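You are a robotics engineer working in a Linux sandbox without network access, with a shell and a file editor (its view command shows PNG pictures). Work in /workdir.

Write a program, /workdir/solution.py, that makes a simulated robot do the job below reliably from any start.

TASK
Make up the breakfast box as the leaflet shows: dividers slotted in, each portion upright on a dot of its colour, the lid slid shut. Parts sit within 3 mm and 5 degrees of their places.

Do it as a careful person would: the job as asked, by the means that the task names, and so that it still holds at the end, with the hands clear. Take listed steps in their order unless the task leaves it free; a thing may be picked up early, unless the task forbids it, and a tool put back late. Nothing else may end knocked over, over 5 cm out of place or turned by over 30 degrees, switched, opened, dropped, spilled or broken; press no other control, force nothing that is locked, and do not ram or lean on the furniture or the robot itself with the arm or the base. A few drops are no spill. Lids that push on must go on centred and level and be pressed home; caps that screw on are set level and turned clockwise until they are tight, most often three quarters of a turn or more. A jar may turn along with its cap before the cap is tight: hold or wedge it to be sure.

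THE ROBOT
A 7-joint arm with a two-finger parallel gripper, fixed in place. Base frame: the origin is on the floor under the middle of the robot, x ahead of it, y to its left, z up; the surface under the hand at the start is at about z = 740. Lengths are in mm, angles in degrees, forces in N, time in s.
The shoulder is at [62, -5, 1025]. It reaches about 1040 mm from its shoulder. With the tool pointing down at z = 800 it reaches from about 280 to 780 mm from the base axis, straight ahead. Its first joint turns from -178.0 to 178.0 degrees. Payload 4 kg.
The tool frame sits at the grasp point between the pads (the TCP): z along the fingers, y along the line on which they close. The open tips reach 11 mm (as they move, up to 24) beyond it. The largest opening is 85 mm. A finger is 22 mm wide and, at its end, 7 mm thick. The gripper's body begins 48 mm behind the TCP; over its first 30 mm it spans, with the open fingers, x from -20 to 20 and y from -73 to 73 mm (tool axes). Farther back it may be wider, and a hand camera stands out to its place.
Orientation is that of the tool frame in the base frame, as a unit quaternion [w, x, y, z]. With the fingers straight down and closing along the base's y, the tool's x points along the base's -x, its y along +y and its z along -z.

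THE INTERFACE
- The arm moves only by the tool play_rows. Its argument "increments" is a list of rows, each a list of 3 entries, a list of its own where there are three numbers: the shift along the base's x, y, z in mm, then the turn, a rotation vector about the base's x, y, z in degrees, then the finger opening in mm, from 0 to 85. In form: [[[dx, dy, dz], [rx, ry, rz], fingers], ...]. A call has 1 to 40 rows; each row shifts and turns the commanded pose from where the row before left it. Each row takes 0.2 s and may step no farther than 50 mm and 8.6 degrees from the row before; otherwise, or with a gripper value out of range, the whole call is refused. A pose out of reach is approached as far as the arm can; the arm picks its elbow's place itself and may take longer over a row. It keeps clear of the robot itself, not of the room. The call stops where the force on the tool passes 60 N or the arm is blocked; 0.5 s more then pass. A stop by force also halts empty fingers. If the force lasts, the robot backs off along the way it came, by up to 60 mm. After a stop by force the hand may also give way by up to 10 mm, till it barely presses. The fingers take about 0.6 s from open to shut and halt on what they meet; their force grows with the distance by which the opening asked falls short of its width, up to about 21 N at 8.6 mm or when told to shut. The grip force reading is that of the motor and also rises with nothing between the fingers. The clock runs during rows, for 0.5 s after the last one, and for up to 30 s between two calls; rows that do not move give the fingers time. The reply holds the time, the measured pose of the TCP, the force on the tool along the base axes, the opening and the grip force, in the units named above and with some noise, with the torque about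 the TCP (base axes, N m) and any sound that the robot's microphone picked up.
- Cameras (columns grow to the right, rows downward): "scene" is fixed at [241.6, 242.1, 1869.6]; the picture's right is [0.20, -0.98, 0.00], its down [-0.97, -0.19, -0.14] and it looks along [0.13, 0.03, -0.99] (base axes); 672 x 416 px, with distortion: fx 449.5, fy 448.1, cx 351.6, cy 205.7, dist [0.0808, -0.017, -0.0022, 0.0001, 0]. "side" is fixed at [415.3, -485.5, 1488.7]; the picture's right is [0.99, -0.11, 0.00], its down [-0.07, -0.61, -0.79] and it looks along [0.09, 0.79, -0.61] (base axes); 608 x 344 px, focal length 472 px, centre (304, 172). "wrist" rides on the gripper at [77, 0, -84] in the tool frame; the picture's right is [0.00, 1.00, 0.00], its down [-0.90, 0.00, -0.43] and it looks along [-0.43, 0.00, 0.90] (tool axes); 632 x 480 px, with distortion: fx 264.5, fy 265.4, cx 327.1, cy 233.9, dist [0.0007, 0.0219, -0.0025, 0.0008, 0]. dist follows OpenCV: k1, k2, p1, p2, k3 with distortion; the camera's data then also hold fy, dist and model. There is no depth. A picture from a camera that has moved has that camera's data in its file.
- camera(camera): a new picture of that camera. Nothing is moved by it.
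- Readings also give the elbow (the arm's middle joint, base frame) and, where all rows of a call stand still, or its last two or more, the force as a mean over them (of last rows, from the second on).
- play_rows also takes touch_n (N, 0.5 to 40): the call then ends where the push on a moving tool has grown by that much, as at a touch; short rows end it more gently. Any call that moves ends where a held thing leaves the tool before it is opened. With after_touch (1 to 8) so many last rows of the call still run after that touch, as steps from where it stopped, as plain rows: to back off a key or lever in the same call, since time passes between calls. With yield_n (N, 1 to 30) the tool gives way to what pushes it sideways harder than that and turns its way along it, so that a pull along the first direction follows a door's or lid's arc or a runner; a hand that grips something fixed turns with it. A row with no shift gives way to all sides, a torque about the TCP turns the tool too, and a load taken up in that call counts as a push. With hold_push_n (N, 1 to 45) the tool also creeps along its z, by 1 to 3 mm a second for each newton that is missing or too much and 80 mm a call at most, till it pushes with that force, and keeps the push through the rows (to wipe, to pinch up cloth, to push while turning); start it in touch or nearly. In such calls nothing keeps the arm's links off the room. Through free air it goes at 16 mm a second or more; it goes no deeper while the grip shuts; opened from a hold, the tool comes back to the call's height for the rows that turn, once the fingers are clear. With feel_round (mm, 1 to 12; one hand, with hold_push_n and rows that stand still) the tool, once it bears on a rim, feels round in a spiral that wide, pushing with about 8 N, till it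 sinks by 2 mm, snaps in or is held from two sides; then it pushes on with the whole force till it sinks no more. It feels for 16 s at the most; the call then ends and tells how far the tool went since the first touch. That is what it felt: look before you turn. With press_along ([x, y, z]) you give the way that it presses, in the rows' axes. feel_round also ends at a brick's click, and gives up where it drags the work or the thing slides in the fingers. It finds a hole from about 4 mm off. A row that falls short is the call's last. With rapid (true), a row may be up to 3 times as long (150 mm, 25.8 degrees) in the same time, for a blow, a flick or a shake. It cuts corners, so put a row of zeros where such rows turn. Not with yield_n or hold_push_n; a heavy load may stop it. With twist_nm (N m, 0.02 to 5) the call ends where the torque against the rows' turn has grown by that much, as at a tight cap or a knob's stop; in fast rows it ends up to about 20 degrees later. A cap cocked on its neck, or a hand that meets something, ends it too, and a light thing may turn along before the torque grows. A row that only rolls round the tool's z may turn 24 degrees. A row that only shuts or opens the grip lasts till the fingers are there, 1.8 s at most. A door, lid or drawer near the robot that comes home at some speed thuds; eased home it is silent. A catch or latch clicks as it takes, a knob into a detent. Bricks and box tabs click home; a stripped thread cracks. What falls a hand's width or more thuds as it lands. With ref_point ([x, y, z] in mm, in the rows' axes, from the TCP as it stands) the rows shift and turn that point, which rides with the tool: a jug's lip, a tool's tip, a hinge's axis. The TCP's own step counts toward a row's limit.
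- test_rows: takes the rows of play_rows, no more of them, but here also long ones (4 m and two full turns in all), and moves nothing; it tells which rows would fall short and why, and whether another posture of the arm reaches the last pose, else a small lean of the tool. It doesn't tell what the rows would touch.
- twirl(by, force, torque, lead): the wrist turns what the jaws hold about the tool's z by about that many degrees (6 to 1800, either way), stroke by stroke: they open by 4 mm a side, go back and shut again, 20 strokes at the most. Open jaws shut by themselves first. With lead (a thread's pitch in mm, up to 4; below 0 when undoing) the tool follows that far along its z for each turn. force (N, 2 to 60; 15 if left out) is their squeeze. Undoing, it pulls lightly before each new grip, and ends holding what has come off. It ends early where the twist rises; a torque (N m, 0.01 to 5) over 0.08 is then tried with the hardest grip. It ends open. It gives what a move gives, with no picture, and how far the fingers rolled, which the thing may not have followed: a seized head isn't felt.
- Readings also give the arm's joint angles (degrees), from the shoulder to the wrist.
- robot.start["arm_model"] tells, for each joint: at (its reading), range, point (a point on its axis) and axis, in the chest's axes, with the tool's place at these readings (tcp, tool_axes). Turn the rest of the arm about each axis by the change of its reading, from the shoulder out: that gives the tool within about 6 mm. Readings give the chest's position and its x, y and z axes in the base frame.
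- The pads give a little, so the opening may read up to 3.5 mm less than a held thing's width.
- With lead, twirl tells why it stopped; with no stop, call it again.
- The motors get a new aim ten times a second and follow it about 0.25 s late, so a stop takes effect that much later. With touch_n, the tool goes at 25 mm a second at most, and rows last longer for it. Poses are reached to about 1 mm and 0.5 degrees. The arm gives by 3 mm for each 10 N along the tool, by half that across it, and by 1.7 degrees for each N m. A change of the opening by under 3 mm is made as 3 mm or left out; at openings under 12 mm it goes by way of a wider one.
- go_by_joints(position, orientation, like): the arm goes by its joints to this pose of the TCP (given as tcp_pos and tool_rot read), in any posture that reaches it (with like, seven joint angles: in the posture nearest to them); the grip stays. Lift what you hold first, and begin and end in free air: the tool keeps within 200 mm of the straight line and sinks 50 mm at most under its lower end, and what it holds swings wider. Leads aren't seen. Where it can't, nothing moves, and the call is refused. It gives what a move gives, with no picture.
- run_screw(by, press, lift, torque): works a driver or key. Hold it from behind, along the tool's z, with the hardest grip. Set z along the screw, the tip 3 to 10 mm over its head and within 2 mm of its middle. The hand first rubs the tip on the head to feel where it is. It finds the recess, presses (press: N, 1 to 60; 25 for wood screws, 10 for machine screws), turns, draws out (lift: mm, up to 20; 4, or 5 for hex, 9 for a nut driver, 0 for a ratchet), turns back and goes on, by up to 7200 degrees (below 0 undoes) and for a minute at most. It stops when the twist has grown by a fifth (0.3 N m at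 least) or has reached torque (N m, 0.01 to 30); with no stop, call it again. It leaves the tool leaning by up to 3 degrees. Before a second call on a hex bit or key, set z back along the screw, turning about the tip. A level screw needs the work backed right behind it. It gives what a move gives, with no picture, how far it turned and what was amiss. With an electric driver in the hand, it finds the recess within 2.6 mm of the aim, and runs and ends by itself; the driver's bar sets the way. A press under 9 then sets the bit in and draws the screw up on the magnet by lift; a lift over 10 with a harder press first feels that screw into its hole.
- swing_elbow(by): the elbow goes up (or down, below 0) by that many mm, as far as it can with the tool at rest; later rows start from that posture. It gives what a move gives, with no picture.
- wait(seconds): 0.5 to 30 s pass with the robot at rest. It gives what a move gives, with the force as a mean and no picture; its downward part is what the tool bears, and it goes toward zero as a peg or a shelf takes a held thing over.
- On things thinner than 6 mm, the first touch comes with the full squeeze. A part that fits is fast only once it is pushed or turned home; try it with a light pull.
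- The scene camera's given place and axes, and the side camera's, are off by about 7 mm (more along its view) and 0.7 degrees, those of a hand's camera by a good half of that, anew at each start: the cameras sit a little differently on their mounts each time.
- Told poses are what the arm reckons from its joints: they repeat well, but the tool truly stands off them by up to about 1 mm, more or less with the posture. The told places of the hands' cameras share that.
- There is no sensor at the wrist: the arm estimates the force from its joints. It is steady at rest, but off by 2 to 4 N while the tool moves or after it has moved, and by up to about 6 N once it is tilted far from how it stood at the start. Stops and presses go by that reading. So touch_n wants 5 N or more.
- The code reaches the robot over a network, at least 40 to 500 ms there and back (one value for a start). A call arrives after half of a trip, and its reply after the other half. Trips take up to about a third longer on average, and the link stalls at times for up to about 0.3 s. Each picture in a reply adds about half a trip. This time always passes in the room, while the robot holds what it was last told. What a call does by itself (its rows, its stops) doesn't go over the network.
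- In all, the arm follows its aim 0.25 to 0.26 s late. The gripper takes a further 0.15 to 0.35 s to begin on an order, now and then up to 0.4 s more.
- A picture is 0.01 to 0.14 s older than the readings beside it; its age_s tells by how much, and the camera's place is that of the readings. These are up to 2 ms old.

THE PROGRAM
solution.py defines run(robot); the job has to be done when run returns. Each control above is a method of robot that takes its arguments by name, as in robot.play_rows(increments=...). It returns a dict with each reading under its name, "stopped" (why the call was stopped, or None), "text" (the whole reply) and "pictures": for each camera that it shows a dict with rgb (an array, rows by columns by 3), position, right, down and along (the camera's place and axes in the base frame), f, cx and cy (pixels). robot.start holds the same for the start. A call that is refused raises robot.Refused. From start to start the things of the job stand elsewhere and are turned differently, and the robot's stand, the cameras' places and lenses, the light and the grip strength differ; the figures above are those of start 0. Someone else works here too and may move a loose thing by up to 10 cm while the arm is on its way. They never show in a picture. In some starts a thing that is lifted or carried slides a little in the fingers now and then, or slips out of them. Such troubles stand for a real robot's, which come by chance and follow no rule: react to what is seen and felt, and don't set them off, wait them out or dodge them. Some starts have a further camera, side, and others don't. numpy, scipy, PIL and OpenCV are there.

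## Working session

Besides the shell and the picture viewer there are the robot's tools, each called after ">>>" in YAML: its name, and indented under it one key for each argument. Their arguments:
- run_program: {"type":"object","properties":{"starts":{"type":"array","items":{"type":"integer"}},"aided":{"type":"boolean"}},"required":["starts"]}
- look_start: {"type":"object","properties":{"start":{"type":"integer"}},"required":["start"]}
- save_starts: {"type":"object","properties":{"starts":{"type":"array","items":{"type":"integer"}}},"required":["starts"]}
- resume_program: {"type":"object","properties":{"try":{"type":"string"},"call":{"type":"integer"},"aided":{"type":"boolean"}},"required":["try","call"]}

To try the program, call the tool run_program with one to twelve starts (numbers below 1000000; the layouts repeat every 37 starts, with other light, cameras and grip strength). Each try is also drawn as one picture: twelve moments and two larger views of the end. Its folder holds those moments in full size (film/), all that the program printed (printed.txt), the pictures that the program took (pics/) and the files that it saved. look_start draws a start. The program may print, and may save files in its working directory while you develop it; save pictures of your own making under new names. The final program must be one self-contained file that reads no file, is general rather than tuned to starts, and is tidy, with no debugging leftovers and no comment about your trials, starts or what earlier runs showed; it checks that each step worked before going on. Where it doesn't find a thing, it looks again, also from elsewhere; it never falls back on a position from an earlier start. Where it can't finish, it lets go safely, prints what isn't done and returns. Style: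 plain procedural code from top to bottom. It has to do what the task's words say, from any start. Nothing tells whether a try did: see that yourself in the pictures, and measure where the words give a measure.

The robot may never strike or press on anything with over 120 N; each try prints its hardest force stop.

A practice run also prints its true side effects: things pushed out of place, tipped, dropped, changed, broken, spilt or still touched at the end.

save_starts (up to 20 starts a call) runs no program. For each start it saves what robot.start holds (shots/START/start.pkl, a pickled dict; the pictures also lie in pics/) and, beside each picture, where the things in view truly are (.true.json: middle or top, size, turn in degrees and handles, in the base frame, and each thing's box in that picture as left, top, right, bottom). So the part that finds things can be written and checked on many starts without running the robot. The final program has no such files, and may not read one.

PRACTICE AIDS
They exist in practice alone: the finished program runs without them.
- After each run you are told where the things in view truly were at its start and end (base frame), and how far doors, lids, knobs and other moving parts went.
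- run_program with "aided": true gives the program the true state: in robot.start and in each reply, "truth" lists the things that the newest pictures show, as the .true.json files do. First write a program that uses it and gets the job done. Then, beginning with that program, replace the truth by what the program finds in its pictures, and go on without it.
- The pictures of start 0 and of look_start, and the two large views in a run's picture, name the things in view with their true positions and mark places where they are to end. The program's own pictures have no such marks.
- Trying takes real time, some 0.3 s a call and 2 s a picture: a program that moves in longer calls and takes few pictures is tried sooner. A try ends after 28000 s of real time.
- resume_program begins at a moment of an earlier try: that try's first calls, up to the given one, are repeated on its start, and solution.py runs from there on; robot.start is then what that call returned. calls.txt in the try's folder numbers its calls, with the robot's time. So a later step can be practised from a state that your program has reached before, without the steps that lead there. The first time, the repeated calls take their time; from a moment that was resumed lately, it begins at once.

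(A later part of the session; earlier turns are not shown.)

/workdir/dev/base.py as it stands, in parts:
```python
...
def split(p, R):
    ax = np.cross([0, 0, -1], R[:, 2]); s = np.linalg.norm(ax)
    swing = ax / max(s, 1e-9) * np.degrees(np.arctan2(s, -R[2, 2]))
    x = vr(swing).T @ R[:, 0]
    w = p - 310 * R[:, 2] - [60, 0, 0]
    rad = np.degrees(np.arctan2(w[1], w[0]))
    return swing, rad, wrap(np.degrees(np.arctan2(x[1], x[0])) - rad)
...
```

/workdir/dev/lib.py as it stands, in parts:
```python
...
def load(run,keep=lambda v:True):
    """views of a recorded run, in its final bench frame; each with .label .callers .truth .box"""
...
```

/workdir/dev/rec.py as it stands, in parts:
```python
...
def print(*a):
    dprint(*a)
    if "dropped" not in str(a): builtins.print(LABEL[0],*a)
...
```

>>> run_program:
  starts: [1065,1066,1067,1068,1069,1070,1071,1072,1073,1074,1075,1090]

```text
start 1065: the program ran to its end; ended at 1168 s after 682 calls; force stops 0; side effects: none; picture: runs/071_start1065/film.png
truly, at the start (base frame, mm): long divider middle [335.0, 420.0, 770.0], turned -45.0 degrees; short divider middle [104.0, 688.0, 770.0], turned 45.0 degrees; short divider middle [134.0, 658.0, 770.0], turned 45.0 degrees; short divider middle [163.0, 629.0, 770.0], turned 45.0 degrees; short divider middle [193.0, 599.0, 770.0], turned 45.0 degrees; strawberry jam jar middle [632.0, 164.0, 772.0], turned 48.0 degrees; marmalade jar middle [560.0, 290.0, 772.0], turned 169.0 degrees; plum jam jar middle [629.0, 330.0, 772.0], turned 139.0 degrees; nut spread jar middle [450.0, 170.0, 772.0], turned -49.0 degrees; biscuit roll middle [558.0, 186.0, 772.0], turned 5.0 degrees; green tea tin middle [533.0, 100.0, 771.0], turned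 108.0 degrees; ground coffee tin middle [670.0, 254.0, 771.0], turned 165.0 degrees; creamer tub middle [708.0, 116.0, 760.0], turned -157.0 degrees; creamer tub middle [583.0, 49.0, 769.0], turned -175.0 degrees; sugar drum middle [585.0, 129.0, 769.0], turned -137.0 degrees; sliding lid middle [269.0, 353.0, 760.0], turned -45.0 degrees
truly, at the end (base frame, mm): long divider middle [405.0, 490.0, 772.0], turned -45.0 degrees; short divider middle [473.0, 423.0, 772.0], turned 45.0 degrees; short divider middle [428.0, 468.0, 772.0], turned 45.0 degrees; short divider middle [382.0, 513.0, 772.0], turned 45.0 degrees; short divider middle [338.0, 558.0, 772.0], turned 45.0 degrees; strawberry jam jar middle [337.0, 603.0, 778.0], turned 167.0 degrees; marmalade jar middle [383.0, 558.0, 778.0], turned 34.0 degrees; plum jam jar middle [428.0, 512.0, 778.0], turned 4.0 degrees; nut spread jar middle [473.0, 468.0, 778.0], turned -4.0 degrees; biscuit roll middle [518.0, 423.0, 778.0], turned 140.0 degrees; green tea tin middle [293.0, 559.0, 777.0], turned 138.0 degrees; ground coffee tin middle [337.0, 514.0, 777.0], turned -59.0 degrees; creamer tub middle [382.0, 468.0, 775.0], turned -81.0 degrees; creamer tub middle [427.0, 423.0, 775.0], turned -40.0 degrees; sugar drum middle [473.0, 378.0, 775.0], turned -92.0 degrees; sliding lid middle [408.0, 488.0, 818.0], turned -45.0 degrees
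The breakfast box is made up.

start 1066: the program ran to its end; ended at 1620 s after 957 calls; force stops 0; side effects: none; picture: runs/071_start1066/film.png
truly, at the start (base frame, mm): long divider middle [265.0, 420.0, 770.0], turned -45.0 degrees; short divider middle [33.0, 688.0, 770.0], turned 45.0 degrees; short divider middle [63.0, 658.0, 770.0], turned 45.0 degrees; short divider middle [93.0, 629.0, 770.0], turned 45.0 degrees; short divider middle [122.0, 599.0, 770.0], turned 45.0 degrees; strawberry jam jar middle [363.0, 160.0, 772.0], turned 51.0 degrees; marmalade jar middle [612.0, 253.0, 772.0], turned -54.0 degrees; plum jam jar middle [715.0, 176.0, 763.0], turned 145.0 degrees; nut spread jar middle [540.0, 99.0, 772.0], turned 89.0 degrees; biscuit roll middle [593.0, 327.0, 772.0], turned -112.0 degrees; green tea tin middle [642.0, 100.0, 758.0], turned -137.0 degrees; ground coffee tin middle [546.0, 206.0, 771.0], turned -167.0 degrees; creamer tub middle [388.0, 100.0, 769.0], turned 121.0 degrees; creamer tub middle [492.0, 292.0, 769.0], turned 11.0 degrees; sugar drum middle [400.0, 218.0, 769.0], turned -149.0 degrees; sliding lid middle [198.0, 354.0, 760.0], turned -45.0 degrees
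truly, at the end (base frame, mm): long divider middle [336.0, 495.0, 772.0], turned -48.0 degrees; short divider middle [400.0, 425.0, 772.0], turned 42.0 degrees; short divider middle [357.0, 472.0, 772.0], turned 42.0 degrees; short divider middle [314.0, 519.0, 772.0], turned 42.0 degrees; short divider middle [271.0, 566.0, 772.0], turned 42.0 degrees; strawberry jam jar middle [273.0, 612.0, 778.0], turned -120.0 degrees; marmalade jar middle [317.0, 564.0, 778.0], turned 168.0 degrees; plum jam jar middle [359.0, 517.0, 778.0], turned 124.0 degrees; nut spread jar middle [402.0, 470.0, 778.0], turned 177.0 degrees; biscuit roll middle [446.0, 423.0, 778.0], turned 110.0 degrees; green tea tin middle [226.0, 568.0, 777.0], turned -127.0 degrees; ground coffee tin middle [269.0, 521.0, 777.0], turned 54.0 degrees; creamer tub middle [356.0, 426.0, 775.0], turned 103.0 degrees; creamer tub middle [312.0, 474.0, 775.0], turned -126.0 degrees; sugar drum middle [398.0, 380.0, 775.0], turned -137.0 degrees; sliding lid middle [339.0, 492.0, 818.0], turned -48.0 degrees
Trouble: the divider does not sit in its slots
Trouble: the green portion slipped out of the fingers
The breakfast box is made up.

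start 1067: the program ran to its end; ended at 1732 s after 993 calls; force stops 0; side effects: none; picture: runs/071_start1067/film.png
truly, at the start (base frame, mm): long divider middle [371.0, 314.0, 770.0], turned -45.0 degrees; short divider middle [139.0, 582.0, 770.0], turned 45.0 degrees; short divider middle [169.0, 552.0, 770.0], turned 45.0 degrees; short divider middle [199.0, 523.0, 770.0], turned 45.0 degrees; short divider middle [228.0, 493.0, 770.0], turned 45.0 degrees; strawberry jam jar middle [710.0, 31.0, 772.0], turned 65.0 degrees; marmalade jar middle [848.0, 85.0, 759.0], turned 47.0 degrees; plum jam jar middle [585.0, 115.0, 772.0], turned -159.0 degrees; nut spread jar middle [552.0, -10.0, 772.0], turned -117.0 degrees; biscuit roll middle [690.0, -32.0, 767.0], turned -133.0 degrees; green tea tin middle [790.0, 35.0, 758.0], turned -136.0 degrees; ground coffee tin middle [588.0, -59.0, 771.0], turned 134.0 degrees; creamer tub middle [631.0, 52.0, 769.0], turned -22.0 degrees; creamer tub middle [595.0, 197.0, 769.0], turned 35.0 degrees; sugar drum middle [519.0, 130.0, 769.0], turned -45.0 degrees; sliding lid middle [304.0, 247.0, 760.0], turned -45.0 degrees
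truly, at the end (base frame, mm): long divider middle [440.0, 384.0, 772.0], turned -45.0 degrees; short divider middle [507.0, 316.0, 772.0], turned 45.0 degrees; short divider middle [462.0, 361.0, 772.0], turned 45.0 degrees; short divider middle [417.0, 407.0, 772.0], turned 45.0 degrees; short divider middle [372.0, 452.0, 772.0], turned 45.0 degrees; strawberry jam jar middle [373.0, 497.0, 778.0], turned -71.0 degrees; marmalade jar middle [418.0, 451.0, 778.0], turned -153.0 degrees; plum jam jar middle [462.0, 406.0, 778.0], turned 66.0 degrees; nut spread jar middle [507.0, 360.0, 778.0], turned 18.0 degrees; biscuit roll middle [553.0, 316.0, 778.0], turned 100.0 degrees; green tea tin middle [327.0, 452.0, 777.0], turned 62.0 degrees; ground coffee tin middle [371.0, 407.0, 777.0], turned -101.0 degrees; creamer tub middle [418.0, 361.0, 775.0], turned 117.0 degrees; creamer tub middle [462.0, 315.0, 775.0], turned 170.0 degrees; sugar drum middle [508.0, 269.0, 775.0], turned 0.0 degrees; sliding lid middle [443.0, 381.0, 818.0], turned -45.0 degrees
Trouble: the yellow portion is no longer where it was
The breakfast box is made up.

start 1068: the program ran to its end; ended at 1252 s after 733 calls; force stops 0; side effects: none; picture: runs/071_start1068/film.png
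truly, at the start (base frame, mm): long divider middle [335.0, 420.0, 770.0], turned -45.0 degrees; short divider middle [104.0, 688.0, 770.0], turned 45.0 degrees; short divider middle [134.0, 658.0, 770.0], turned 45.0 degrees; short divider middle [163.0, 629.0, 770.0], turned 45.0 degrees; short divider middle [193.0, 599.0, 770.0], turned 45.0 degrees; strawberry jam jar middle [773.0, 129.0, 763.0], turned -40.0 degrees; marmalade jar middle [480.0, 238.0, 772.0], turned 70.0 degrees; plum jam jar middle [560.0, 31.0, 772.0], turned 32.0 degrees; nut spread jar middle [545.0, 169.0, 772.0], turned 24.0 degrees; biscuit roll middle [716.0, 259.0, 772.0], turned -9.0 degrees; green tea tin middle [484.0, 69.0, 771.0], turned 134.0 degrees; ground coffee tin middle [649.0, 70.0, 766.0], turned -74.0 degrees; creamer tub middle [569.0, 327.0, 769.0], turned 144.0 degrees; creamer tub middle [459.0, 142.0, 769.0], turned -117.0 degrees; sugar drum middle [601.0, 253.0, 769.0], turned 77.0 degrees; sliding lid middle [269.0, 353.0, 760.0], turned -45.0 degrees
truly, at the end (base frame, mm): long divider middle [405.0, 490.0, 772.0], turned -45.0 degrees; short divider middle [472.0, 422.0, 772.0], turned 45.0 degrees; short divider middle [427.0, 468.0, 772.0], turned 45.0 degrees; short divider middle [382.0, 513.0, 772.0], turned 45.0 degrees; short divider middle [337.0, 558.0, 772.0], turned 45.0 degrees; strawberry jam jar middle [337.0, 602.0, 778.0], turned 95.0 degrees; plum jam jar middle [427.0, 512.0, 778.0], turned 167.0 degrees; nut spread jar middle [473.0, 466.0, 778.0], turned 115.0 degrees; biscuit roll middle [519.0, 422.0, 778.0], turned -54.0 degrees; green tea tin middle [293.0, 558.0, 777.0], turned 178.0 degrees; ground coffee tin middle [336.0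, 514.0, 777.0], turned -116.0 degrees; creamer tub middle [427.0, 421.0, 775.0], turned 13.0 degrees; sugar drum middle [472.0, 377.0, 775.0], turned 132.0 degrees; sliding lid middle [407.0, 487.0, 818.0], turned -45.0 degrees; breakfast box middle [405.0, 490.0, 783.0], turned -45.0 degrees; divider stand middle [335.0, 420.0, 756.0], turned -45.0 degrees
Trouble: the pink portion slipped out of the fingers
The breakfast box is made up.

start 1069: the program ran to its end; ended at 1419 s after 857 calls; force stops 0; side effects: none; picture: runs/071_start1069/film.png
truly, at the start (base frame, mm): long divider middle [300.0, 385.0, 770.0], turned -45.0 degrees; short divider middle [69.0, 653.0, 770.0], turned 45.0 degrees; short divider middle [98.0, 623.0, 770.0], turned 45.0 degrees; short divider middle [128.0, 593.0, 770.0], turned 45.0 degrees; short divider middle [158.0, 564.0, 770.0], turned 45.0 degrees; strawberry jam jar middle [482.0, 87.0, 772.0], turned 29.0 degrees; marmalade jar middle [609.0, 121.0, 772.0], turned 170.0 degrees; plum jam jar middle [649.0, 40.0, 763.0], turned 113.0 degrees; nut spread jar middle [596.0, -13.0, 759.0], turned 46.0 degrees; biscuit roll middle [549.0, 189.0, 772.0], turned 139.0 degrees; green tea tin middle [772.0, 151.0, 759.0], turned 36.0 degrees; ground coffee tin middle [628.0, 272.0, 771.0], turned -103.0 degrees; creamer tub middle [503.0, 262.0, 769.0], turned 13.0 degrees; creamer tub middle [426.0, 121.0, 769.0], turned 87.0 degrees; sugar drum middle [454.0, 28.0, 769.0], turned -39.0 degrees; sliding lid middle [233.0, 318.0, 760.0], turned -45.0 degrees
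truly, at the end (base frame, mm): long divider middle [369.0, 455.0, 772.0], turned -45.0 degrees; short divider middle [438.0, 387.0, 772.0], turned 45.0 degrees; short divider middle [392.0, 432.0, 772.0], turned 45.0 degrees; short divider middle [347.0, 478.0, 772.0], turned 45.0 degrees; short divider middle [302.0, 523.0, 772.0], turned 45.0 degrees; strawberry jam jar middle [303.0, 567.0, 778.0], turned 164.0 degrees; marmalade jar middle [347.0, 523.0, 778.0], turned -146.0 degrees; plum jam jar middle [392.0, 477.0, 778.0], turned -143.0 degrees; nut spread jar middle [437.0, 432.0, 778.0], turned 170.0 degrees; biscuit roll middle [483.0, 387.0, 778.0], turned -176.0 degrees; green tea tin middle [256.0, 523.0, 777.0], turned -158.0 degrees; ground coffee tin middle [301.0, 478.0, 777.0], turned 124.0 degrees; creamer tub middle [392.0, 387.0, 775.0], turned 57.0 degrees; creamer tub middle [347.0, 432.0, 775.0], turned -56.0 degrees; sugar drum middle [438.0, 341.0, 775.0], turned -10.0 degrees; sliding lid middle [373.0, 452.0, 818.0], turned -45.0 degrees
Trouble: the white portion was missed
The breakfast box is made up.

start 1070: the program ran to its end; ended at 1345 s after 735 calls; force stops 0; side effects: none; picture: runs/071_start1070/film.png
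truly, at the start (base frame, mm): long divider middle [406.0, 420.0, 770.0], turned -45.0 degrees; short divider middle [175.0, 688.0, 770.0], turned 45.0 degrees; short divider middle [204.0, 658.0, 770.0], turned 45.0 degrees; short divider middle [234.0, 629.0, 770.0], turned 45.0 degrees; short divider middle [264.0, 599.0, 770.0], turned 45.0 degrees; strawberry jam jar middle [723.0, 275.0, 772.0], turned 112.0 degrees; marmalade jar middle [572.0, 158.0, 772.0], turned -163.0 degrees; plum jam jar middle [602.0, 290.0, 772.0], turned -118.0 degrees; nut spread jar middle [675.0, 189.0, 772.0], turned 166.0 degrees; biscuit roll middle [602.0, 58.0, 772.0], turned -133.0 degrees; green tea tin middle [691.0, 5.0, 758.0], turned 53.0 degrees; ground coffee tin middle [758.0, 57.0, 762.0], turned 20.0 degrees; creamer tub middle [662.0, 345.0, 769.0], turned -69.0 degrees; creamer tub middle [813.0, 167.0, 764.0], turned -85.0 degrees; sugar drum middle [680.0, 97.0, 769.0], turned 155.0 degrees; sliding lid middle [339.0, 353.0, 760.0], turned -45.0 degrees
truly, at the end (base frame, mm): long divider middle [477.0, 491.0, 772.0], turned -45.0 degrees; short divider middle [545.0, 423.0, 772.0], turned 45.0 degrees; short divider middle [500.0, 469.0, 772.0], turned 45.0 degrees; short divider middle [455.0, 514.0, 772.0], turned 45.0 degrees; short divider middle [409.0, 559.0, 772.0], turned 45.0 degrees; strawberry jam jar middle [409.0, 604.0, 778.0], turned -172.0 degrees; marmalade jar middle [455.0, 559.0, 778.0], turned -28.0 degrees; plum jam jar middle [500.0, 514.0, 778.0], turned 16.0 degrees; nut spread jar middle [546.0, 468.0, 778.0], turned -58.0 degrees; biscuit roll middle [590.0, 424.0, 778.0], turned 2.0 degrees; green tea tin middle [365.0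, 559.0, 777.0], turned 94.0 degrees; ground coffee tin middle [411.0, 515.0, 777.0], turned -70.0 degrees; creamer tub middle [500.0, 424.0, 775.0], turned 67.0 degrees; creamer tub middle [455.0, 469.0, 775.0], turned 145.0 degrees; sugar drum middle [546.0, 378.0, 775.0], turned -69.0 degrees; sliding lid middle [480.0, 488.0, 818.0], turned -45.0 degrees
The breakfast box is made up.

start 1071: the program ran to its end; ended at 1477 s after 786 calls; force stops 0; side effects: none; picture: runs/071_start1071/film.png
truly, at the start (base frame, mm): long divider middle [441.0, 385.0, 770.0], turned -45.0 degrees; short divider middle [210.0, 653.0, 770.0], turned 45.0 degrees; short divider middle [240.0, 623.0, 770.0], turned 45.0 degrees; short divider middle [269.0, 593.0, 770.0], turned 45.0 degrees; short divider middle [299.0, 564.0, 770.0], turned 45.0 degrees; strawberry jam jar middle [665.0, 105.0, 772.0], turned 50.0 degrees; marmalade jar middle [846.0, 95.0, 759.0], turned 43.0 degrees; plum jam jar middle [725.0, 165.0, 772.0], turned 42.0 degrees; nut spread jar middle [600.0, 215.0, 772.0], turned -7.0 degrees; biscuit roll middle [700.0, 311.0, 772.0], turned -45.0 degrees; green tea tin middle [634.0, 49.0, 771.0], turned 153.0 degrees; ground coffee tin middle [853.0, 214.0, 771.0], turned 74.0 degrees; creamer tub middle [577.0, 88.0, 769.0], turned -115.0 degrees; creamer tub middle [652.0, 270.0, 769.0], turned 43.0 degrees; sugar drum middle [733.0, -33.0, 760.0], turned -142.0 degrees; sliding lid middle [375.0, 318.0, 760.0], turned -45.0 degrees
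truly, at the end (base frame, mm): long divider middle [511.0, 455.0, 772.0], turned -45.0 degrees; short divider middle [578.0, 387.0, 772.0], turned 45.0 degrees; short divider middle [533.0, 433.0, 772.0], turned 45.0 degrees; short divider middle [488.0, 478.0, 772.0], turned 45.0 degrees; short divider middle [443.0, 523.0, 772.0], turned 45.0 degrees; strawberry jam jar middle [442.0, 568.0, 778.0], turned -101.0 degrees; marmalade jar middle [488.0, 523.0, 778.0], turned 160.0 degrees; plum jam jar middle [533.0, 477.0, 778.0], turned -17.0 degrees; nut spread jar middle [578.0, 431.0, 778.0], turned 127.0 degrees; biscuit roll middle [623.0, 386.0, 778.0], turned -76.0 degrees; green tea tin middle [397.0, 523.0, 777.0], turned -167.0 degrees; ground coffee tin middle [443.0, 478.0, 777.0], turned 164.0 degrees; creamer tub middle [487.0, 432.0, 775.0], turned -70.0 degrees; creamer tub middle [532.0, 387.0, 775.0], turned 178.0 degrees; sugar drum middle [578.0, 342.0, 775.0], turned -157.0 degrees; sliding lid middle [513.0, 452.0, 818.0], turned -45.0 degrees
Trouble: the brown portion was missed
The breakfast box is made up.

start 1072: the program ran to its end; ended at 1967 s after 1131 calls; force stops 0; side effects: none; picture: runs/071_start1072/film.png
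truly, at the start (base frame, mm): long divider middle [406.0, 420.0, 770.0], turned -45.0 degrees; short divider middle [175.0, 688.0, 770.0], turned 45.0 degrees; short divider middle [204.0, 658.0, 770.0], turned 45.0 degrees; short divider middle [234.0, 629.0, 770.0], turned 45.0 degrees; short divider middle [264.0, 599.0, 770.0], turned 45.0 degrees; strawberry jam jar middle [720.0, 36.0, 763.0], turned -174.0 degrees; marmalade jar middle [677.0, 133.0, 772.0], turned -19.0 degrees; plum jam jar middle [657.0, 268.0, 772.0], turned 65.0 degrees; nut spread jar middle [797.0, 115.0, 759.0], turned -132.0 degrees; biscuit roll middle [690.0, 341.0, 772.0], turned 55.0 degrees; green tea tin middle [718.0, 206.0, 771.0], turned -177.0 degrees; ground coffee tin middle [720.0, 291.0, 771.0], turned -45.0 degrees; creamer tub middle [590.0, 191.0, 769.0], turned -161.0 degrees; creamer tub middle [619.0, 84.0, 769.0], turned 99.0 degrees; sugar drum middle [554.0, 236.0, 769.0], turned -45.0 degrees; sliding lid middle [339.0, 353.0, 760.0], turned -45.0 degrees
truly, at the end (base frame, mm): long divider middle [475.0, 490.0, 772.0], turned -45.0 degrees; short divider middle [543.0, 422.0, 772.0], turned 45.0 degrees; short divider middle [498.0, 467.0, 772.0], turned 45.0 degrees; short divider middle [453.0, 513.0, 772.0], turned 45.0 degrees; short divider middle [408.0, 558.0, 772.0], turned 45.0 degrees; strawberry jam jar middle [407.0, 603.0, 778.0], turned 21.0 degrees; marmalade jar middle [452.0, 558.0, 778.0], turned 116.0 degrees; plum jam jar middle [498.0, 513.0, 778.0], turned -166.0 degrees; nut spread jar middle [543.0, 467.0, 778.0], turned 79.0 degrees; biscuit roll middle [589.0, 422.0, 778.0], turned 55.0 degrees; green tea tin middle [363.0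, 558.0, 777.0], turned -132.0 degrees; ground coffee tin middle [408.0, 513.0, 777.0], turned 150.0 degrees; creamer tub middle [452.0, 468.0, 775.0], turned 64.0 degrees; creamer tub middle [497.0, 423.0, 775.0], turned 76.0 degrees; sugar drum middle [543.0, 376.0, 775.0], turned -90.0 degrees; sliding lid middle [478.0, 487.0, 818.0], turned -45.0 degrees
Trouble: the divider slipped out of the fingers
Trouble: the fingers met something beside the brown portion
Trouble: the brown portion slipped out of the fingers
Trouble: the white portion slipped out of the fingers
Trouble: the white portion slipped out of the fingers
Trouble: the white portion slipped out of the fingers
The breakfast box is made up.

start 1073: the program ran to its end; ended at 1421 s after 864 calls; force stops 0; side effects: none; picture: runs/071_start1073/film.png
truly, at the start (base frame, mm): long divider middle [371.0, 385.0, 770.0], turned -45.0 degrees; short divider middle [139.0, 653.0, 770.0], turned 45.0 degrees; short divider middle [169.0, 623.0, 770.0], turned 45.0 degrees; short divider middle [199.0, 593.0, 770.0], turned 45.0 degrees; short divider middle [228.0, 564.0, 770.0], turned 45.0 degrees; strawberry jam jar middle [757.0, 62.0, 759.0], turned -130.0 degrees; marmalade jar middle [769.0, 214.0, 772.0], turned 84.0 degrees; plum jam jar middle [473.0, 84.0, 772.0], turned -92.0 degrees; nut spread jar middle [516.0, 136.0, 772.0], turned -19.0 degrees; biscuit roll middle [523.0, 45.0, 772.0], turned -139.0 degrees; green tea tin middle [833.0, 161.0, 762.0], turned 0.0 degrees; ground coffee tin middle [695.0, 179.0, 771.0], turned -129.0 degrees; creamer tub middle [581.0, 107.0, 769.0], turned -167.0 degrees; creamer tub middle [614.0, 273.0, 769.0], turned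 114.0 degrees; sugar drum middle [552.0, 201.0, 769.0], turned 122.0 degrees; sliding lid middle [304.0, 318.0, 760.0], turned -45.0 degrees
truly, at the end (base frame, mm): long divider middle [441.0, 455.0, 772.0], turned -45.0 degrees; short divider middle [509.0, 387.0, 772.0], turned 45.0 degrees; short divider middle [464.0, 432.0, 772.0], turned 45.0 degrees; short divider middle [418.0, 478.0, 772.0], turned 45.0 degrees; short divider middle [373.0, 523.0, 772.0], turned 45.0 degrees; strawberry jam jar middle [374.0, 568.0, 778.0], turned 131.0 degrees; marmalade jar middle [419.0, 522.0, 778.0], turned 159.0 degrees; plum jam jar middle [464.0, 478.0, 778.0], turned -48.0 degrees; nut spread jar middle [510.0, 431.0, 778.0], turned 117.0 degrees; biscuit roll middle [554.0, 386.0, 778.0], turned -5.0 degrees; green tea tin middle [329.0, 523.0, 777.0], turned 165.0 degrees; ground coffee tin middle [374.0, 478.0, 777.0], turned -81.0 degrees; creamer tub middle [419.0, 432.0, 775.0], turned -33.0 degrees; creamer tub middle [463.0, 387.0, 775.0], turned -111.0 degrees; sugar drum middle [508.0, 342.0, 775.0], turned -103.0 degrees; sliding lid middle [443.0, 452.0, 818.0], turned -45.0 degrees
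Trouble: the red portion slipped out of the fingers
Trouble: the purple portion slipped out of the fingers
The breakfast box is made up.

start 1074: the program ran to its end; ended at 1053 s after 626 calls; force stops 0; side effects: none; picture: runs/071_start1074/film.png
truly, at the start (base frame, mm): long divider middle [300.0, 385.0, 770.0], turned -45.0 degrees; short divider middle [69.0, 653.0, 770.0], turned 45.0 degrees; short divider middle [98.0, 623.0, 770.0], turned 45.0 degrees; short divider middle [128.0, 593.0, 770.0], turned 45.0 degrees; short divider middle [158.0, 564.0, 770.0], turned 45.0 degrees; strawberry jam jar middle [609.0, -37.0, 763.0], turned -59.0 degrees; marmalade jar middle [687.0, 61.0, 763.0], turned 151.0 degrees; plum jam jar middle [594.0, 175.0, 772.0], turned 83.0 degrees; nut spread jar middle [399.0, 136.0, 772.0], turned 104.0 degrees; biscuit roll middle [559.0, 311.0, 772.0], turned -45.0 degrees; green tea tin middle [478.0, 82.0, 771.0], turned -78.0 degrees; ground coffee tin middle [501.0, 235.0, 771.0], turned -133.0 degrees; creamer tub middle [695.0, 176.0, 769.0], turned 107.0 degrees; creamer tub middle [571.0, 83.0, 769.0], turned 164.0 degrees; sugar drum middle [448.0, 201.0, 769.0], turned -45.0 degrees; sliding lid middle [233.0, 318.0, 760.0], turned -45.0 degrees
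truly, at the end (base frame, mm): long divider middle [369.0, 454.0, 772.0], turned -45.0 degrees; short divider middle [437.0, 387.0, 772.0], turned 45.0 degrees; short divider middle [391.0, 432.0, 772.0], turned 45.0 degrees; short divider middle [346.0, 477.0, 772.0], turned 45.0 degrees; short divider middle [301.0, 522.0, 772.0], turned 45.0 degrees; strawberry jam jar middle [300.0, 568.0, 778.0], turned 136.0 degrees; marmalade jar middle [346.0, 523.0, 778.0], turned -134.0 degrees; plum jam jar middle [392.0, 476.0, 778.0], turned 128.0 degrees; nut spread jar middle [436.0, 432.0, 778.0], turned 0.0 degrees; biscuit roll middle [483.0, 386.0, 778.0], turned -90.0 degrees; green tea tin middle [258.0, 522.0, 777.0], turned 42.0 degrees; ground coffee tin middle [300.0, 477.0, 777.0], turned 93.0 degrees; creamer tub middle [391.0, 388.0, 775.0], turned -28.0 degrees; creamer tub middle [347.0, 432.0, 775.0], turned 30.0 degrees; sugar drum middle [436.0, 341.0, 775.0], turned -90.0 degrees; sliding lid middle [372.0, 451.0, 818.0], turned -45.0 degrees
The breakfast box is made up.

start 1075: the program ran to its end; ended at 1429 s after 659 calls; force stops 0; side effects: none; picture: runs/071_start1075/film.png
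truly, at the start (base frame, mm): long divider middle [434.0, 10.0, 770.0], turned -90.0 degrees; short divider middle [460.0, 363.0, 770.0], turned 0.0 degrees; short divider middle [460.0, 321.0, 770.0], turned 0.0 degrees; short divider middle [460.0, 279.0, 770.0], turned 0.0 degrees; short divider middle [460.0, 237.0, 770.0], turned 0.0 degrees; strawberry jam jar middle [450.0, -438.0, 772.0], turned -154.0 degrees; marmalade jar middle [581.0, -428.0, 772.0], turned 107.0 degrees; plum jam jar middle [507.0, -290.0, 772.0], turned 85.0 degrees; nut spread jar middle [426.0, -238.0, 772.0], turned 84.0 degrees; biscuit roll middle [587.0, -246.0, 772.0], turned 25.0 degrees; green tea tin middle [468.0, -361.0, 771.0], turned -161.0 degrees; ground coffee tin middle [577.0, -357.0, 771.0], turned -62.0 degrees; creamer tub middle [516.0, -438.0, 769.0], turned 122.0 degrees; creamer tub middle [347.0, -321.0, 769.0], turned 52.0 degrees; sugar drum middle [391.0, -430.0, 769.0], turned -180.0 degrees; sliding lid middle [340.0, 10.0, 760.0], turned -90.0 degrees
truly, at the end (base frame, mm): long divider middle [531.0, 10.0, 772.0], turned -90.0 degrees; short divider middle [531.0, -85.0, 772.0], turned 0.0 degrees; short divider middle [531.0, -21.0, 772.0], turned 0.0 degrees; short divider middle [531.0, 42.0, 772.0], turned 0.0 degrees; short divider middle [532.0, 106.0, 772.0], turned 0.0 degrees; strawberry jam jar middle [565.0, 137.0, 778.0], turned 56.0 degrees; marmalade jar middle [564.0, 74.0, 778.0], turned -29.0 degrees; plum jam jar middle [563.0, 10.0, 778.0], turned -53.0 degrees; nut spread jar middle [563.0, -54.0, 778.0], turned -145.0 degrees; biscuit roll middle [563.0, -118.0, 778.0], turned 163.0 degrees; green tea tin middle [500.0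, 139.0, 777.0], turned 64.0 degrees; ground coffee tin middle [501.0, 75.0, 777.0], turned 73.0 degrees; creamer tub middle [500.0, 11.0, 775.0], turned -102.0 degrees; creamer tub middle [500.0, -53.0, 775.0], turned -36.0 degrees; sugar drum middle [499.0, -117.0, 775.0], turned -45.0 degrees; sliding lid middle [532.0, 7.0, 818.0], turned -90.0 degrees
Trouble: the white portion slipped out of the fingers
The breakfast box is made up.

start 1090: the program ran to its end; ended at 1648 s after 899 calls; force stops 0; side effects: none; picture: runs/071_start1090/film.png
truly, at the start (base frame, mm): long divider middle [434.0, 60.0, 770.0], turned -90.0 degrees; short divider middle [460.0, 413.0, 770.0], turned 0.0 degrees; short divider middle [460.0, 371.0, 770.0], turned 0.0 degrees; short divider middle [460.0, 329.0, 770.0], turned 0.0 degrees; short divider middle [460.0, 287.0, 770.0], turned 0.0 degrees; strawberry jam jar middle [374.0, -193.0, 772.0], turned -96.0 degrees; marmalade jar middle [379.0, -299.0, 772.0], turned -126.0 degrees; plum jam jar middle [550.0, -445.0, 759.0], turned -4.0 degrees; nut spread jar middle [312.0, -277.0, 772.0], turned -125.0 degrees; biscuit roll middle [565.0, -175.0, 772.0], turned -90.0 degrees; green tea tin middle [445.0, -455.0, 762.0], turned 179.0 degrees; ground coffee tin middle [292.0, -210.0, 771.0], turned 69.0 degrees; creamer tub middle [366.0, -433.0, 758.0], turned -173.0 degrees; creamer tub middle [476.0, -258.0, 769.0], turned -140.0 degrees; sugar drum middle [404.0, -420.0, 759.0], turned -2.0 degrees; sliding lid middle [340.0, 60.0, 760.0], turned -90.0 degrees
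truly, at the end (base frame, mm): long divider middle [532.0, 60.0, 772.0], turned -90.0 degrees; short divider middle [532.0, -36.0, 772.0], turned 0.0 degrees; short divider middle [532.0, 28.0, 772.0], turned -1.0 degrees; short divider middle [532.0, 92.0, 772.0], turned 0.0 degrees; short divider middle [532.0, 156.0, 772.0], turned 0.0 degrees; strawberry jam jar middle [564.0, 188.0, 778.0], turned 114.0 degrees; marmalade jar middle [564.0, 123.0, 778.0], turned 99.0 degrees; plum jam jar middle [565.0, 60.0, 778.0], turned 108.0 degrees; nut spread jar middle [564.0, -4.0, 778.0], turned 84.0 degrees; biscuit roll middle [564.0, -68.0, 778.0], turned -45.0 degrees; green tea tin middle [501.0, 187.0, 777.0], turned 29.0 degrees; ground coffee tin middle [500.0, 124.0, 777.0], turned 69.0 degrees; creamer tub middle [501.0, 60.0, 775.0], turned -61.0 degrees; creamer tub middle [500.0, -4.0, 775.0], turned -6.0 degrees; sugar drum middle [500.0, -67.0, 775.0], turned -131.0 degrees; sliding lid middle [532.0, 56.0, 818.0], turned -90.0 degrees
Trouble: the white portion was missed
The breakfast box is made up.
```

```bash
cd /workdir && ls runs/071_start1068 runs/071_start1068/film | head -30; ls runs/071_start1068/pics | tail -5; cat runs/071_start1068/pics/$(ls runs/071_start1068/pics | grep json | tail -1) | head -c 700; grep -l "at the end" -r runs/071_start1068 | head
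```

```text
runs/071_start1068:
calls.txt
film
film.png
pics
printed.txt
solution.py

runs/071_start1068/film:
00_0s.png
01_32s.png
02_111s.png
03_159s.png
04_226s.png
05_314s.png
06_495s.png
07_705s.png
08_876s.png
09_1024s.png
10_1202s.png
11_1252s.png
769_wrist.png
776_wrist.json
776_wrist.png
788_wrist.json
788_wrist.png
{"position": [369.4, 482.4, 1075.6], "right": [0.7081, -0.7061, 0.0013], "down": [-0.7029, -0.7048, 0.0956], "along": [-0.0667, -0.0687, -0.9954], "f": 264.5, "cx": 327.1, "cy": 233.9, "fy": 265.4, "dist": [0.0007, 0.0219, -0.0025, 0.0008, 0], "model": "radial", "age_s": 0.084}
```

```bash
cd /workdir && cat > dev/t113.py <<'E'
import numpy as np, glob, json, cv2, os
N=None
# long, short x4 (from +x), red orange purple brown yellow green black white white pink, lid
D={1065:[(405,490),(473,423),(428,468),(382,513),(338,558),(337,603),(383,558),(428,512),(473,468),(518,423),(293,559),(337,514),(382,468),(427,423),(473,378),(408,488)],
1066:[(336,495),(400,425),(357,472),(314,519),(271,566),(273,612),(317,564),(359,517),(402,470),(446,423),(226,568),(269,521),(312,474),(356,426),(398,380),(339,492)],
1067:[(440,384),(507,316),(462,361),(417,407),(372,452),(373,497),(418,451),(462,406),(507,360),(553,316),(327,452),(371,407),(418,361),(462,315),(508,269),(443,381)],
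1068:[(405,490),(472,422),(427,468),(382,513),(337,558),(337,602),N,(427,512),(473,466),(519,422),(293,558),(336,514),N,(427,421),(472,377),(407,487)],
1069:[(369,455),(438,387),(392,432),(347,478),(302,523),(303,567),(347,523),(392,477),(437,432),(483,387),(256,523),(301,478),(347,432),(392,387),(438,341),(373,452)],
1070:[(477,491),(545,423),(500,469),(455,514),(409,559),(409,604),(455,559),(500,514),(546,468),(590,424),(365,559),(411,515),(455,469),(500,424),(546,378),(480,488)],
1071:[(511,455),(578,387),(533,433),(488,478),(443,523),(442,568),(488,523),(533,477),(578,431),(623,386),(397,523),(443,478),(487,432),(532,387),(578,342),(513,452)],
1072:[(475,490),(543,422),(498,467),(453,513),(408,558),(407,603),(452,558),(498,513),(543,467),(589,422),(363,558),(408,513),(452,468),(497,423),(543,376),(478,487)],
1073:[(441,455),(509,387),(464,432),(418,478),(373,523),(374,568),(419,522),(464,478),(510,431),(554,386),(329,523),(374,478),(419,432),(463,387),(508,342),(443,452)],
1074:[(369,454),(437,387),(391,432),(346,477),(301,522),(300,568),(346,523),(392,476),(436,432),(483,386),(258,522),(300,477),(347,432),(391,388),(436,341),(372,451)],
1075:[(531,10),(531,-85),(531,-21),(531,42),(532,106),(565,137),(564,74),(563,10),(563,-54),(563,-118),(500,139),(501,75),(500,11),(500,-53),(499,-117),(532,7)],
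1090:[(532,60),(532,-36),(532,28),(532,92),(532,156),(564,188),(564,123),(565,60),(564,-4),(564,-68),(501,187),(500,124),(501,60),(500,-4),(500,-67),(532,56)]}
M=np.array([0,96,32,-32,-96]+[(i-2)*64+s*32j for s in (1,-1) for i in range(5)]+[4])
for s,P in D.items():
    z=np.array([complex(*p) if p else np.nan for p in P]); c=z[:5].mean(); r=np.sum((z[:5]-c)*np.conj(M[:5])); r/=abs(r)
    e=np.abs((z-c)/r-M); print(s,'dividers',e[:5].max().round(1),'portions',np.nanmax(e[5:15]).round(1),'lid',e[15].round(1))
    C=np.array([c.real,c.imag]); best=[]
    files=sorted(glob.glob(f'runs/071_start{s}/pics/*_wrist.json'),key=lambda f:int(os.path.basename(f).split('_')[0]))
    for f in files[-22:-6]:
        j=json.load(open(f)); p,a=np.array(j['position']),np.array(j['along']); hit=p+a*(800-p[2])/a[2]
        if 930<p[2]<1030: best.append((np.linalg.norm(hit[:2]-C),f))
    im=cv2.imread(min(best)[1][:-4]+'png')[40:330]; cv2.putText(im,str(s),(5,22),0,0.8,(0,255,0),2); D[s]=im
I=list(D.values()); cv2.imwrite('v/final071.png',np.vstack([np.hstack(I[i:i+3]) for i in range(0,12,3)]))
E
python3 dev/t113.py; cmp solution.py runs/071_start1068/solution.py && echo same
```

```text
1065 dividers 0.8 portions 1.3 lid 0.4
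1066 dividers 0.6 portions 1.0 lid 0.8
1067 dividers 0.4 portions 1.9 lid 0.6
1068 dividers 0.5 portions 1.6 lid 0.6
1069 dividers 0.6 portions 1.7 lid 0.6
1070 dividers 0.5 portions 2.1 lid 0.4
1071 dividers 0.5 portions 1.4 lid 0.6
1072 dividers 0.4 portions 1.2 lid 0.3
1073 dividers 0.5 portions 1.8 lid 0.8
1074 dividers 0.5 portions 2.6 lid 0.7
1075 dividers 0.7 portions 1.7 lid 1.0
1090 dividers 0.0 portions 1.4 lid 0.0
same
```

View /workdir/v/final071.png

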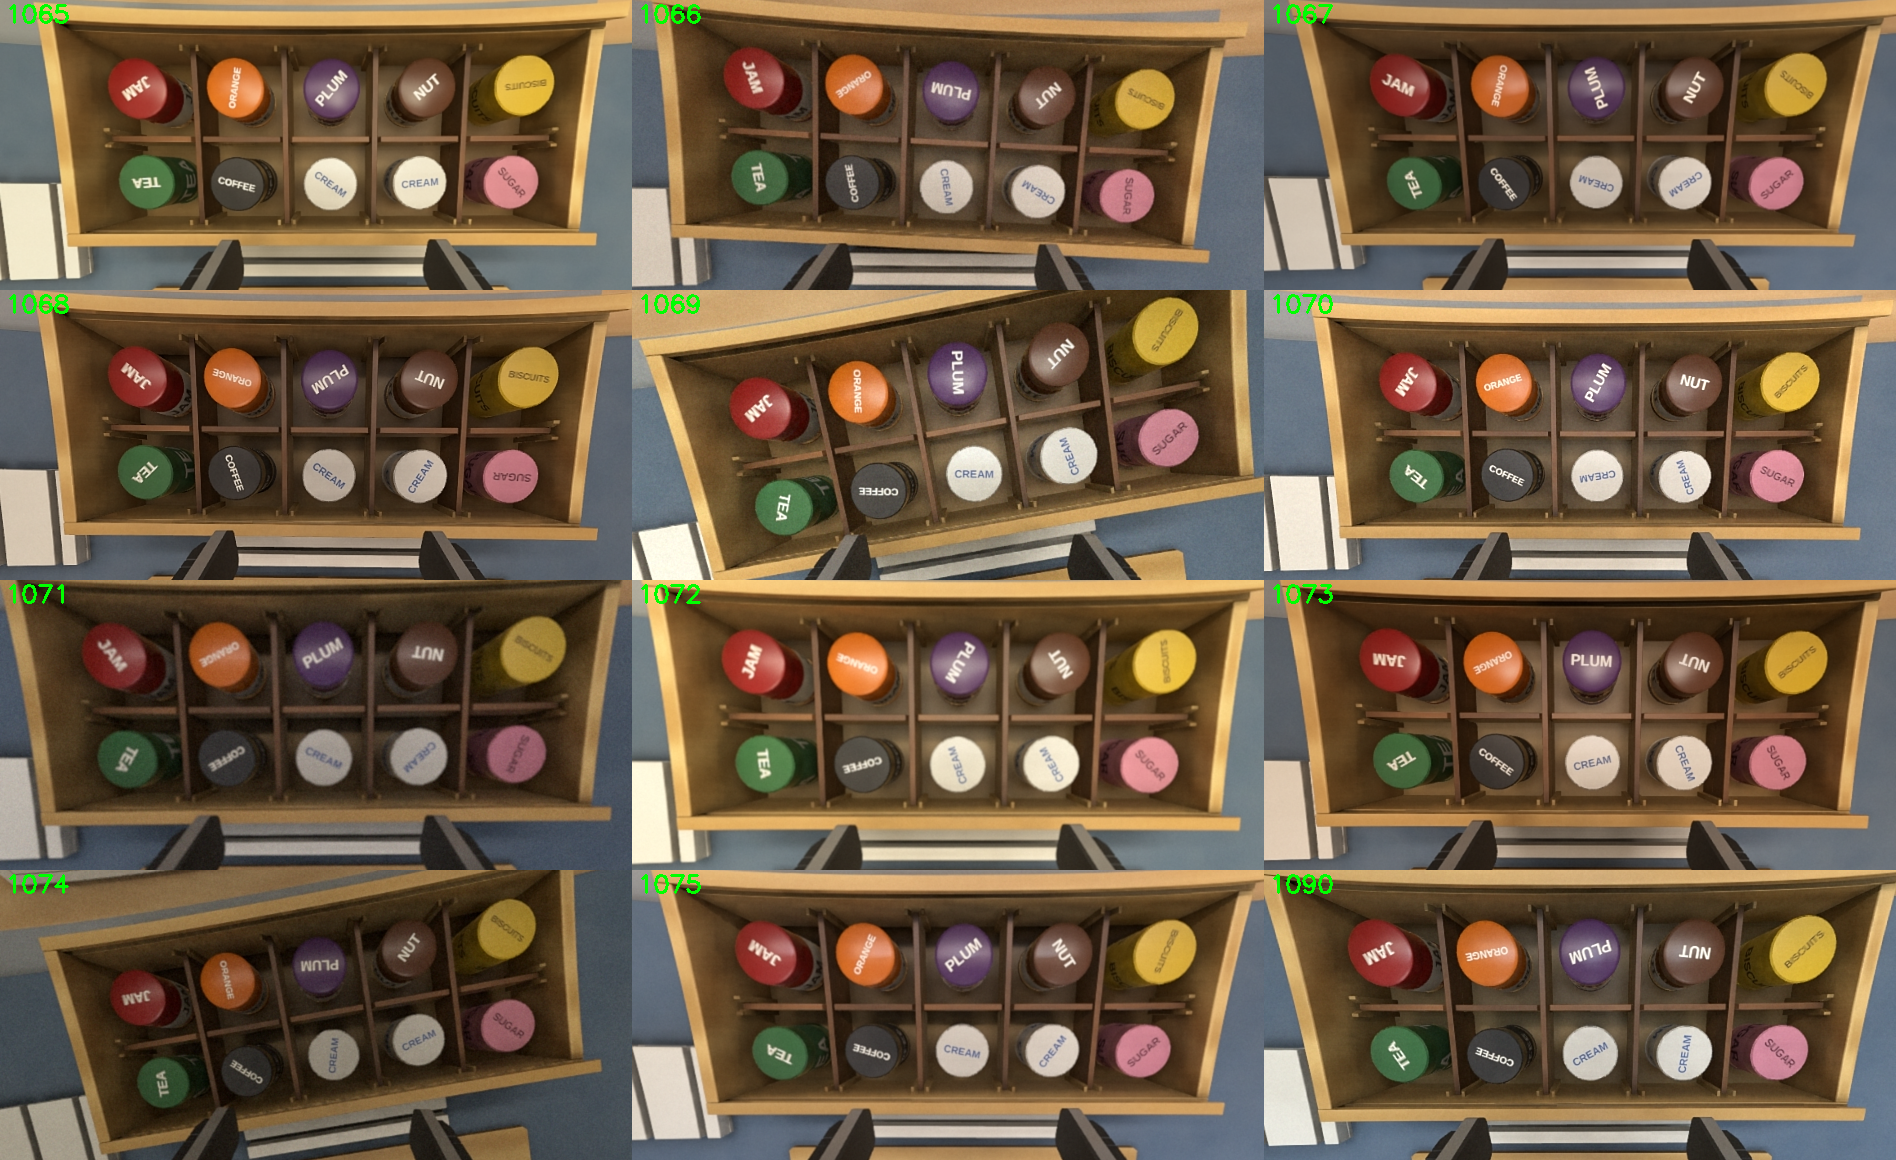

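```bash
cd /workdir && cat dev/replay.py; python3 - <<'E'
import cv2,glob,numpy as np
I=[]
for f in sorted(glob.glob('/workdir/runs/071_*/film.png')):
    im=cv2.imread(f)[600:1000,696:1224].copy(); cv2.putText(im,f.split('start')[1][:4],(5,22),0,0.8,(0,255,0),2); I.append(im[:320])
cv2.imwrite('/workdir/v/lids071.png',np.vstack([np.hstack(I[i:i+3]) for i in range(0,12,3)]))
E
```

```text
"""feeds the pictures of a clean run to the program, with an ideal arm"""
exec(open('/workdir/dev/lib.py').read())
class End(BaseException): pass
class Replay:
    class Refused(Exception): pass
    def __init__(s,run,last=10**6):
        s.folder=f'/workdir/runs/{run}'; s.last=last
        s.start=pickle.load(open(f"/workdir/shots/{run.split('start')[1]}/start.pkl",'rb'))
        for k in list(s.start['pictures']): s.start['pictures'][k]=s.pic(f'{s.folder}/pics/000_{k}.png')
        s.files=sorted((f for f in glob.glob(s.folder+'/pics/*.png') if not os.path.basename(f).startswith('000_')),key=lambda f:int(os.path.basename(f).split('_')[0]))
        w,x,y,z=s.start['tool_rot']; s.at=pose(s.start['tcp_pos'],Rotation.from_quat([x,y,z,w]).as_matrix()); s.g=85.; s.n=0
        s.mount=chain(inverse(s.at),told_pose(s.start['pictures']['wrist']))
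    def pic(s,f): return dict(json.load(open(f[:-3]+'json')),rgb=cv2.imread(f)[:,:,::-1])
    def reply(s,**k):
        x,y,z,w=Rotation.from_matrix(s.at.R).as_quat()
        return {'tcp_pos':s.at.p,'tool_rot':[w,x,y,z],'gripper_width':s.g,'force':np.zeros(3),'stopped':None,'joint angles':[0,0,0,0,0,50,0],'elbow':[0,0,5000],'time':s.n,**k}
    def play_rows(s,increments,**k):
        for d,t,g in increments: s.at=pose(s.at.p+d,turn(t)@s.at.R)
        fr=sys._getframe(1)
        while fr:
            if fr.f_code.co_name=='grasp': s.g=fr.f_locals['width']; return s.reply()
            fr=fr.f_back
        if not arm.held: s.g=g
        return s.reply()
    def wait(s,**k):
        if sys._getframe(2).f_code.co_name=='look':
            now=chain(told_pose(s.pic(s.files[0])),inverse(s.mount))
            if np.linalg.norm(now.p-s.at.p)>6: print('   diverged',s.files[0][-13:],(now.p-s.at.p)@arm.base.R.T); arm.aim=chain(arm.base,now)
            s.at=now
        return s.reply()
    def swing_elbow(s,**k): return s.reply()
    def camera(s,camera):
        f=s.files.pop(0); s.n=int(os.path.basename(f).split('_')[0])
        if s.n>s.last: raise End
        return s.reply(pictures={camera:s.pic(f)})
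VIEWS={}
_make_view=make_view
def make_view(p,h):
    v=VIEWS[arm.robot.n]=_make_view(p,h); return v
def debug(*a,**k): print(arm.robot.n,*[round(float(x),2) if isinstance(x,(float,np.floating)) else x for x in a])
def debug_held(view,seen,share):
    was=chain(view.tool,arm.held.pose); debug('held',share,(seen.p-was.p)@view.tool.R,turn_of(seen.R@was.R.T)@view.tool.R)
def replay(run,last):
    try: globals()['run'](Replay(run,last))
    except End: pass
def view_n(n): return _make_view(arm.robot.pic(f'{arm.robot.folder}/pics/{n:03d}_wrist.png'),True)
```

View /workdir/v/lids071.png

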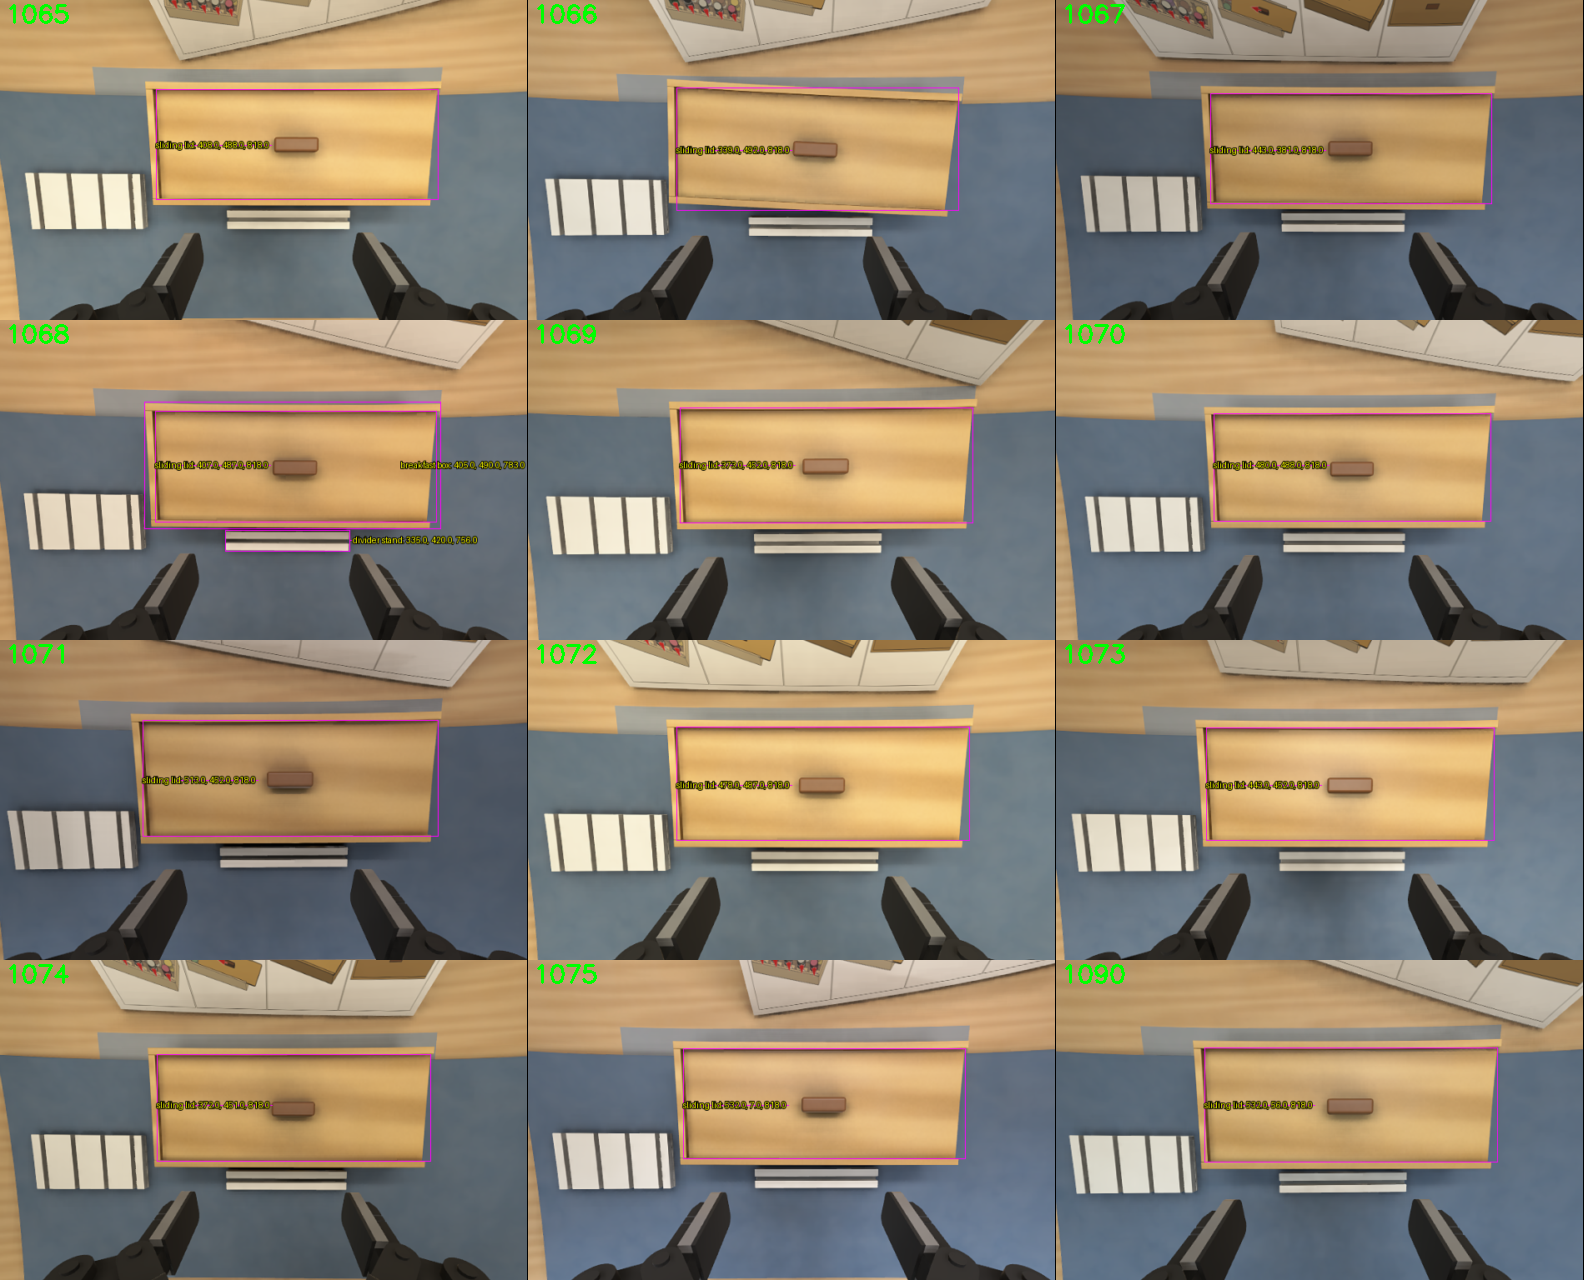

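>>> save_starts:
  starts: [1068,1074]

```text
shots/1068: start.pkl, pics/000_scene.true.json, pics/000_wrist.true.json, pics/000_side.true.json
shots/1074: start.pkl, pics/000_scene.true.json, pics/000_wrist.true.json, pics/000_side.true.json
```

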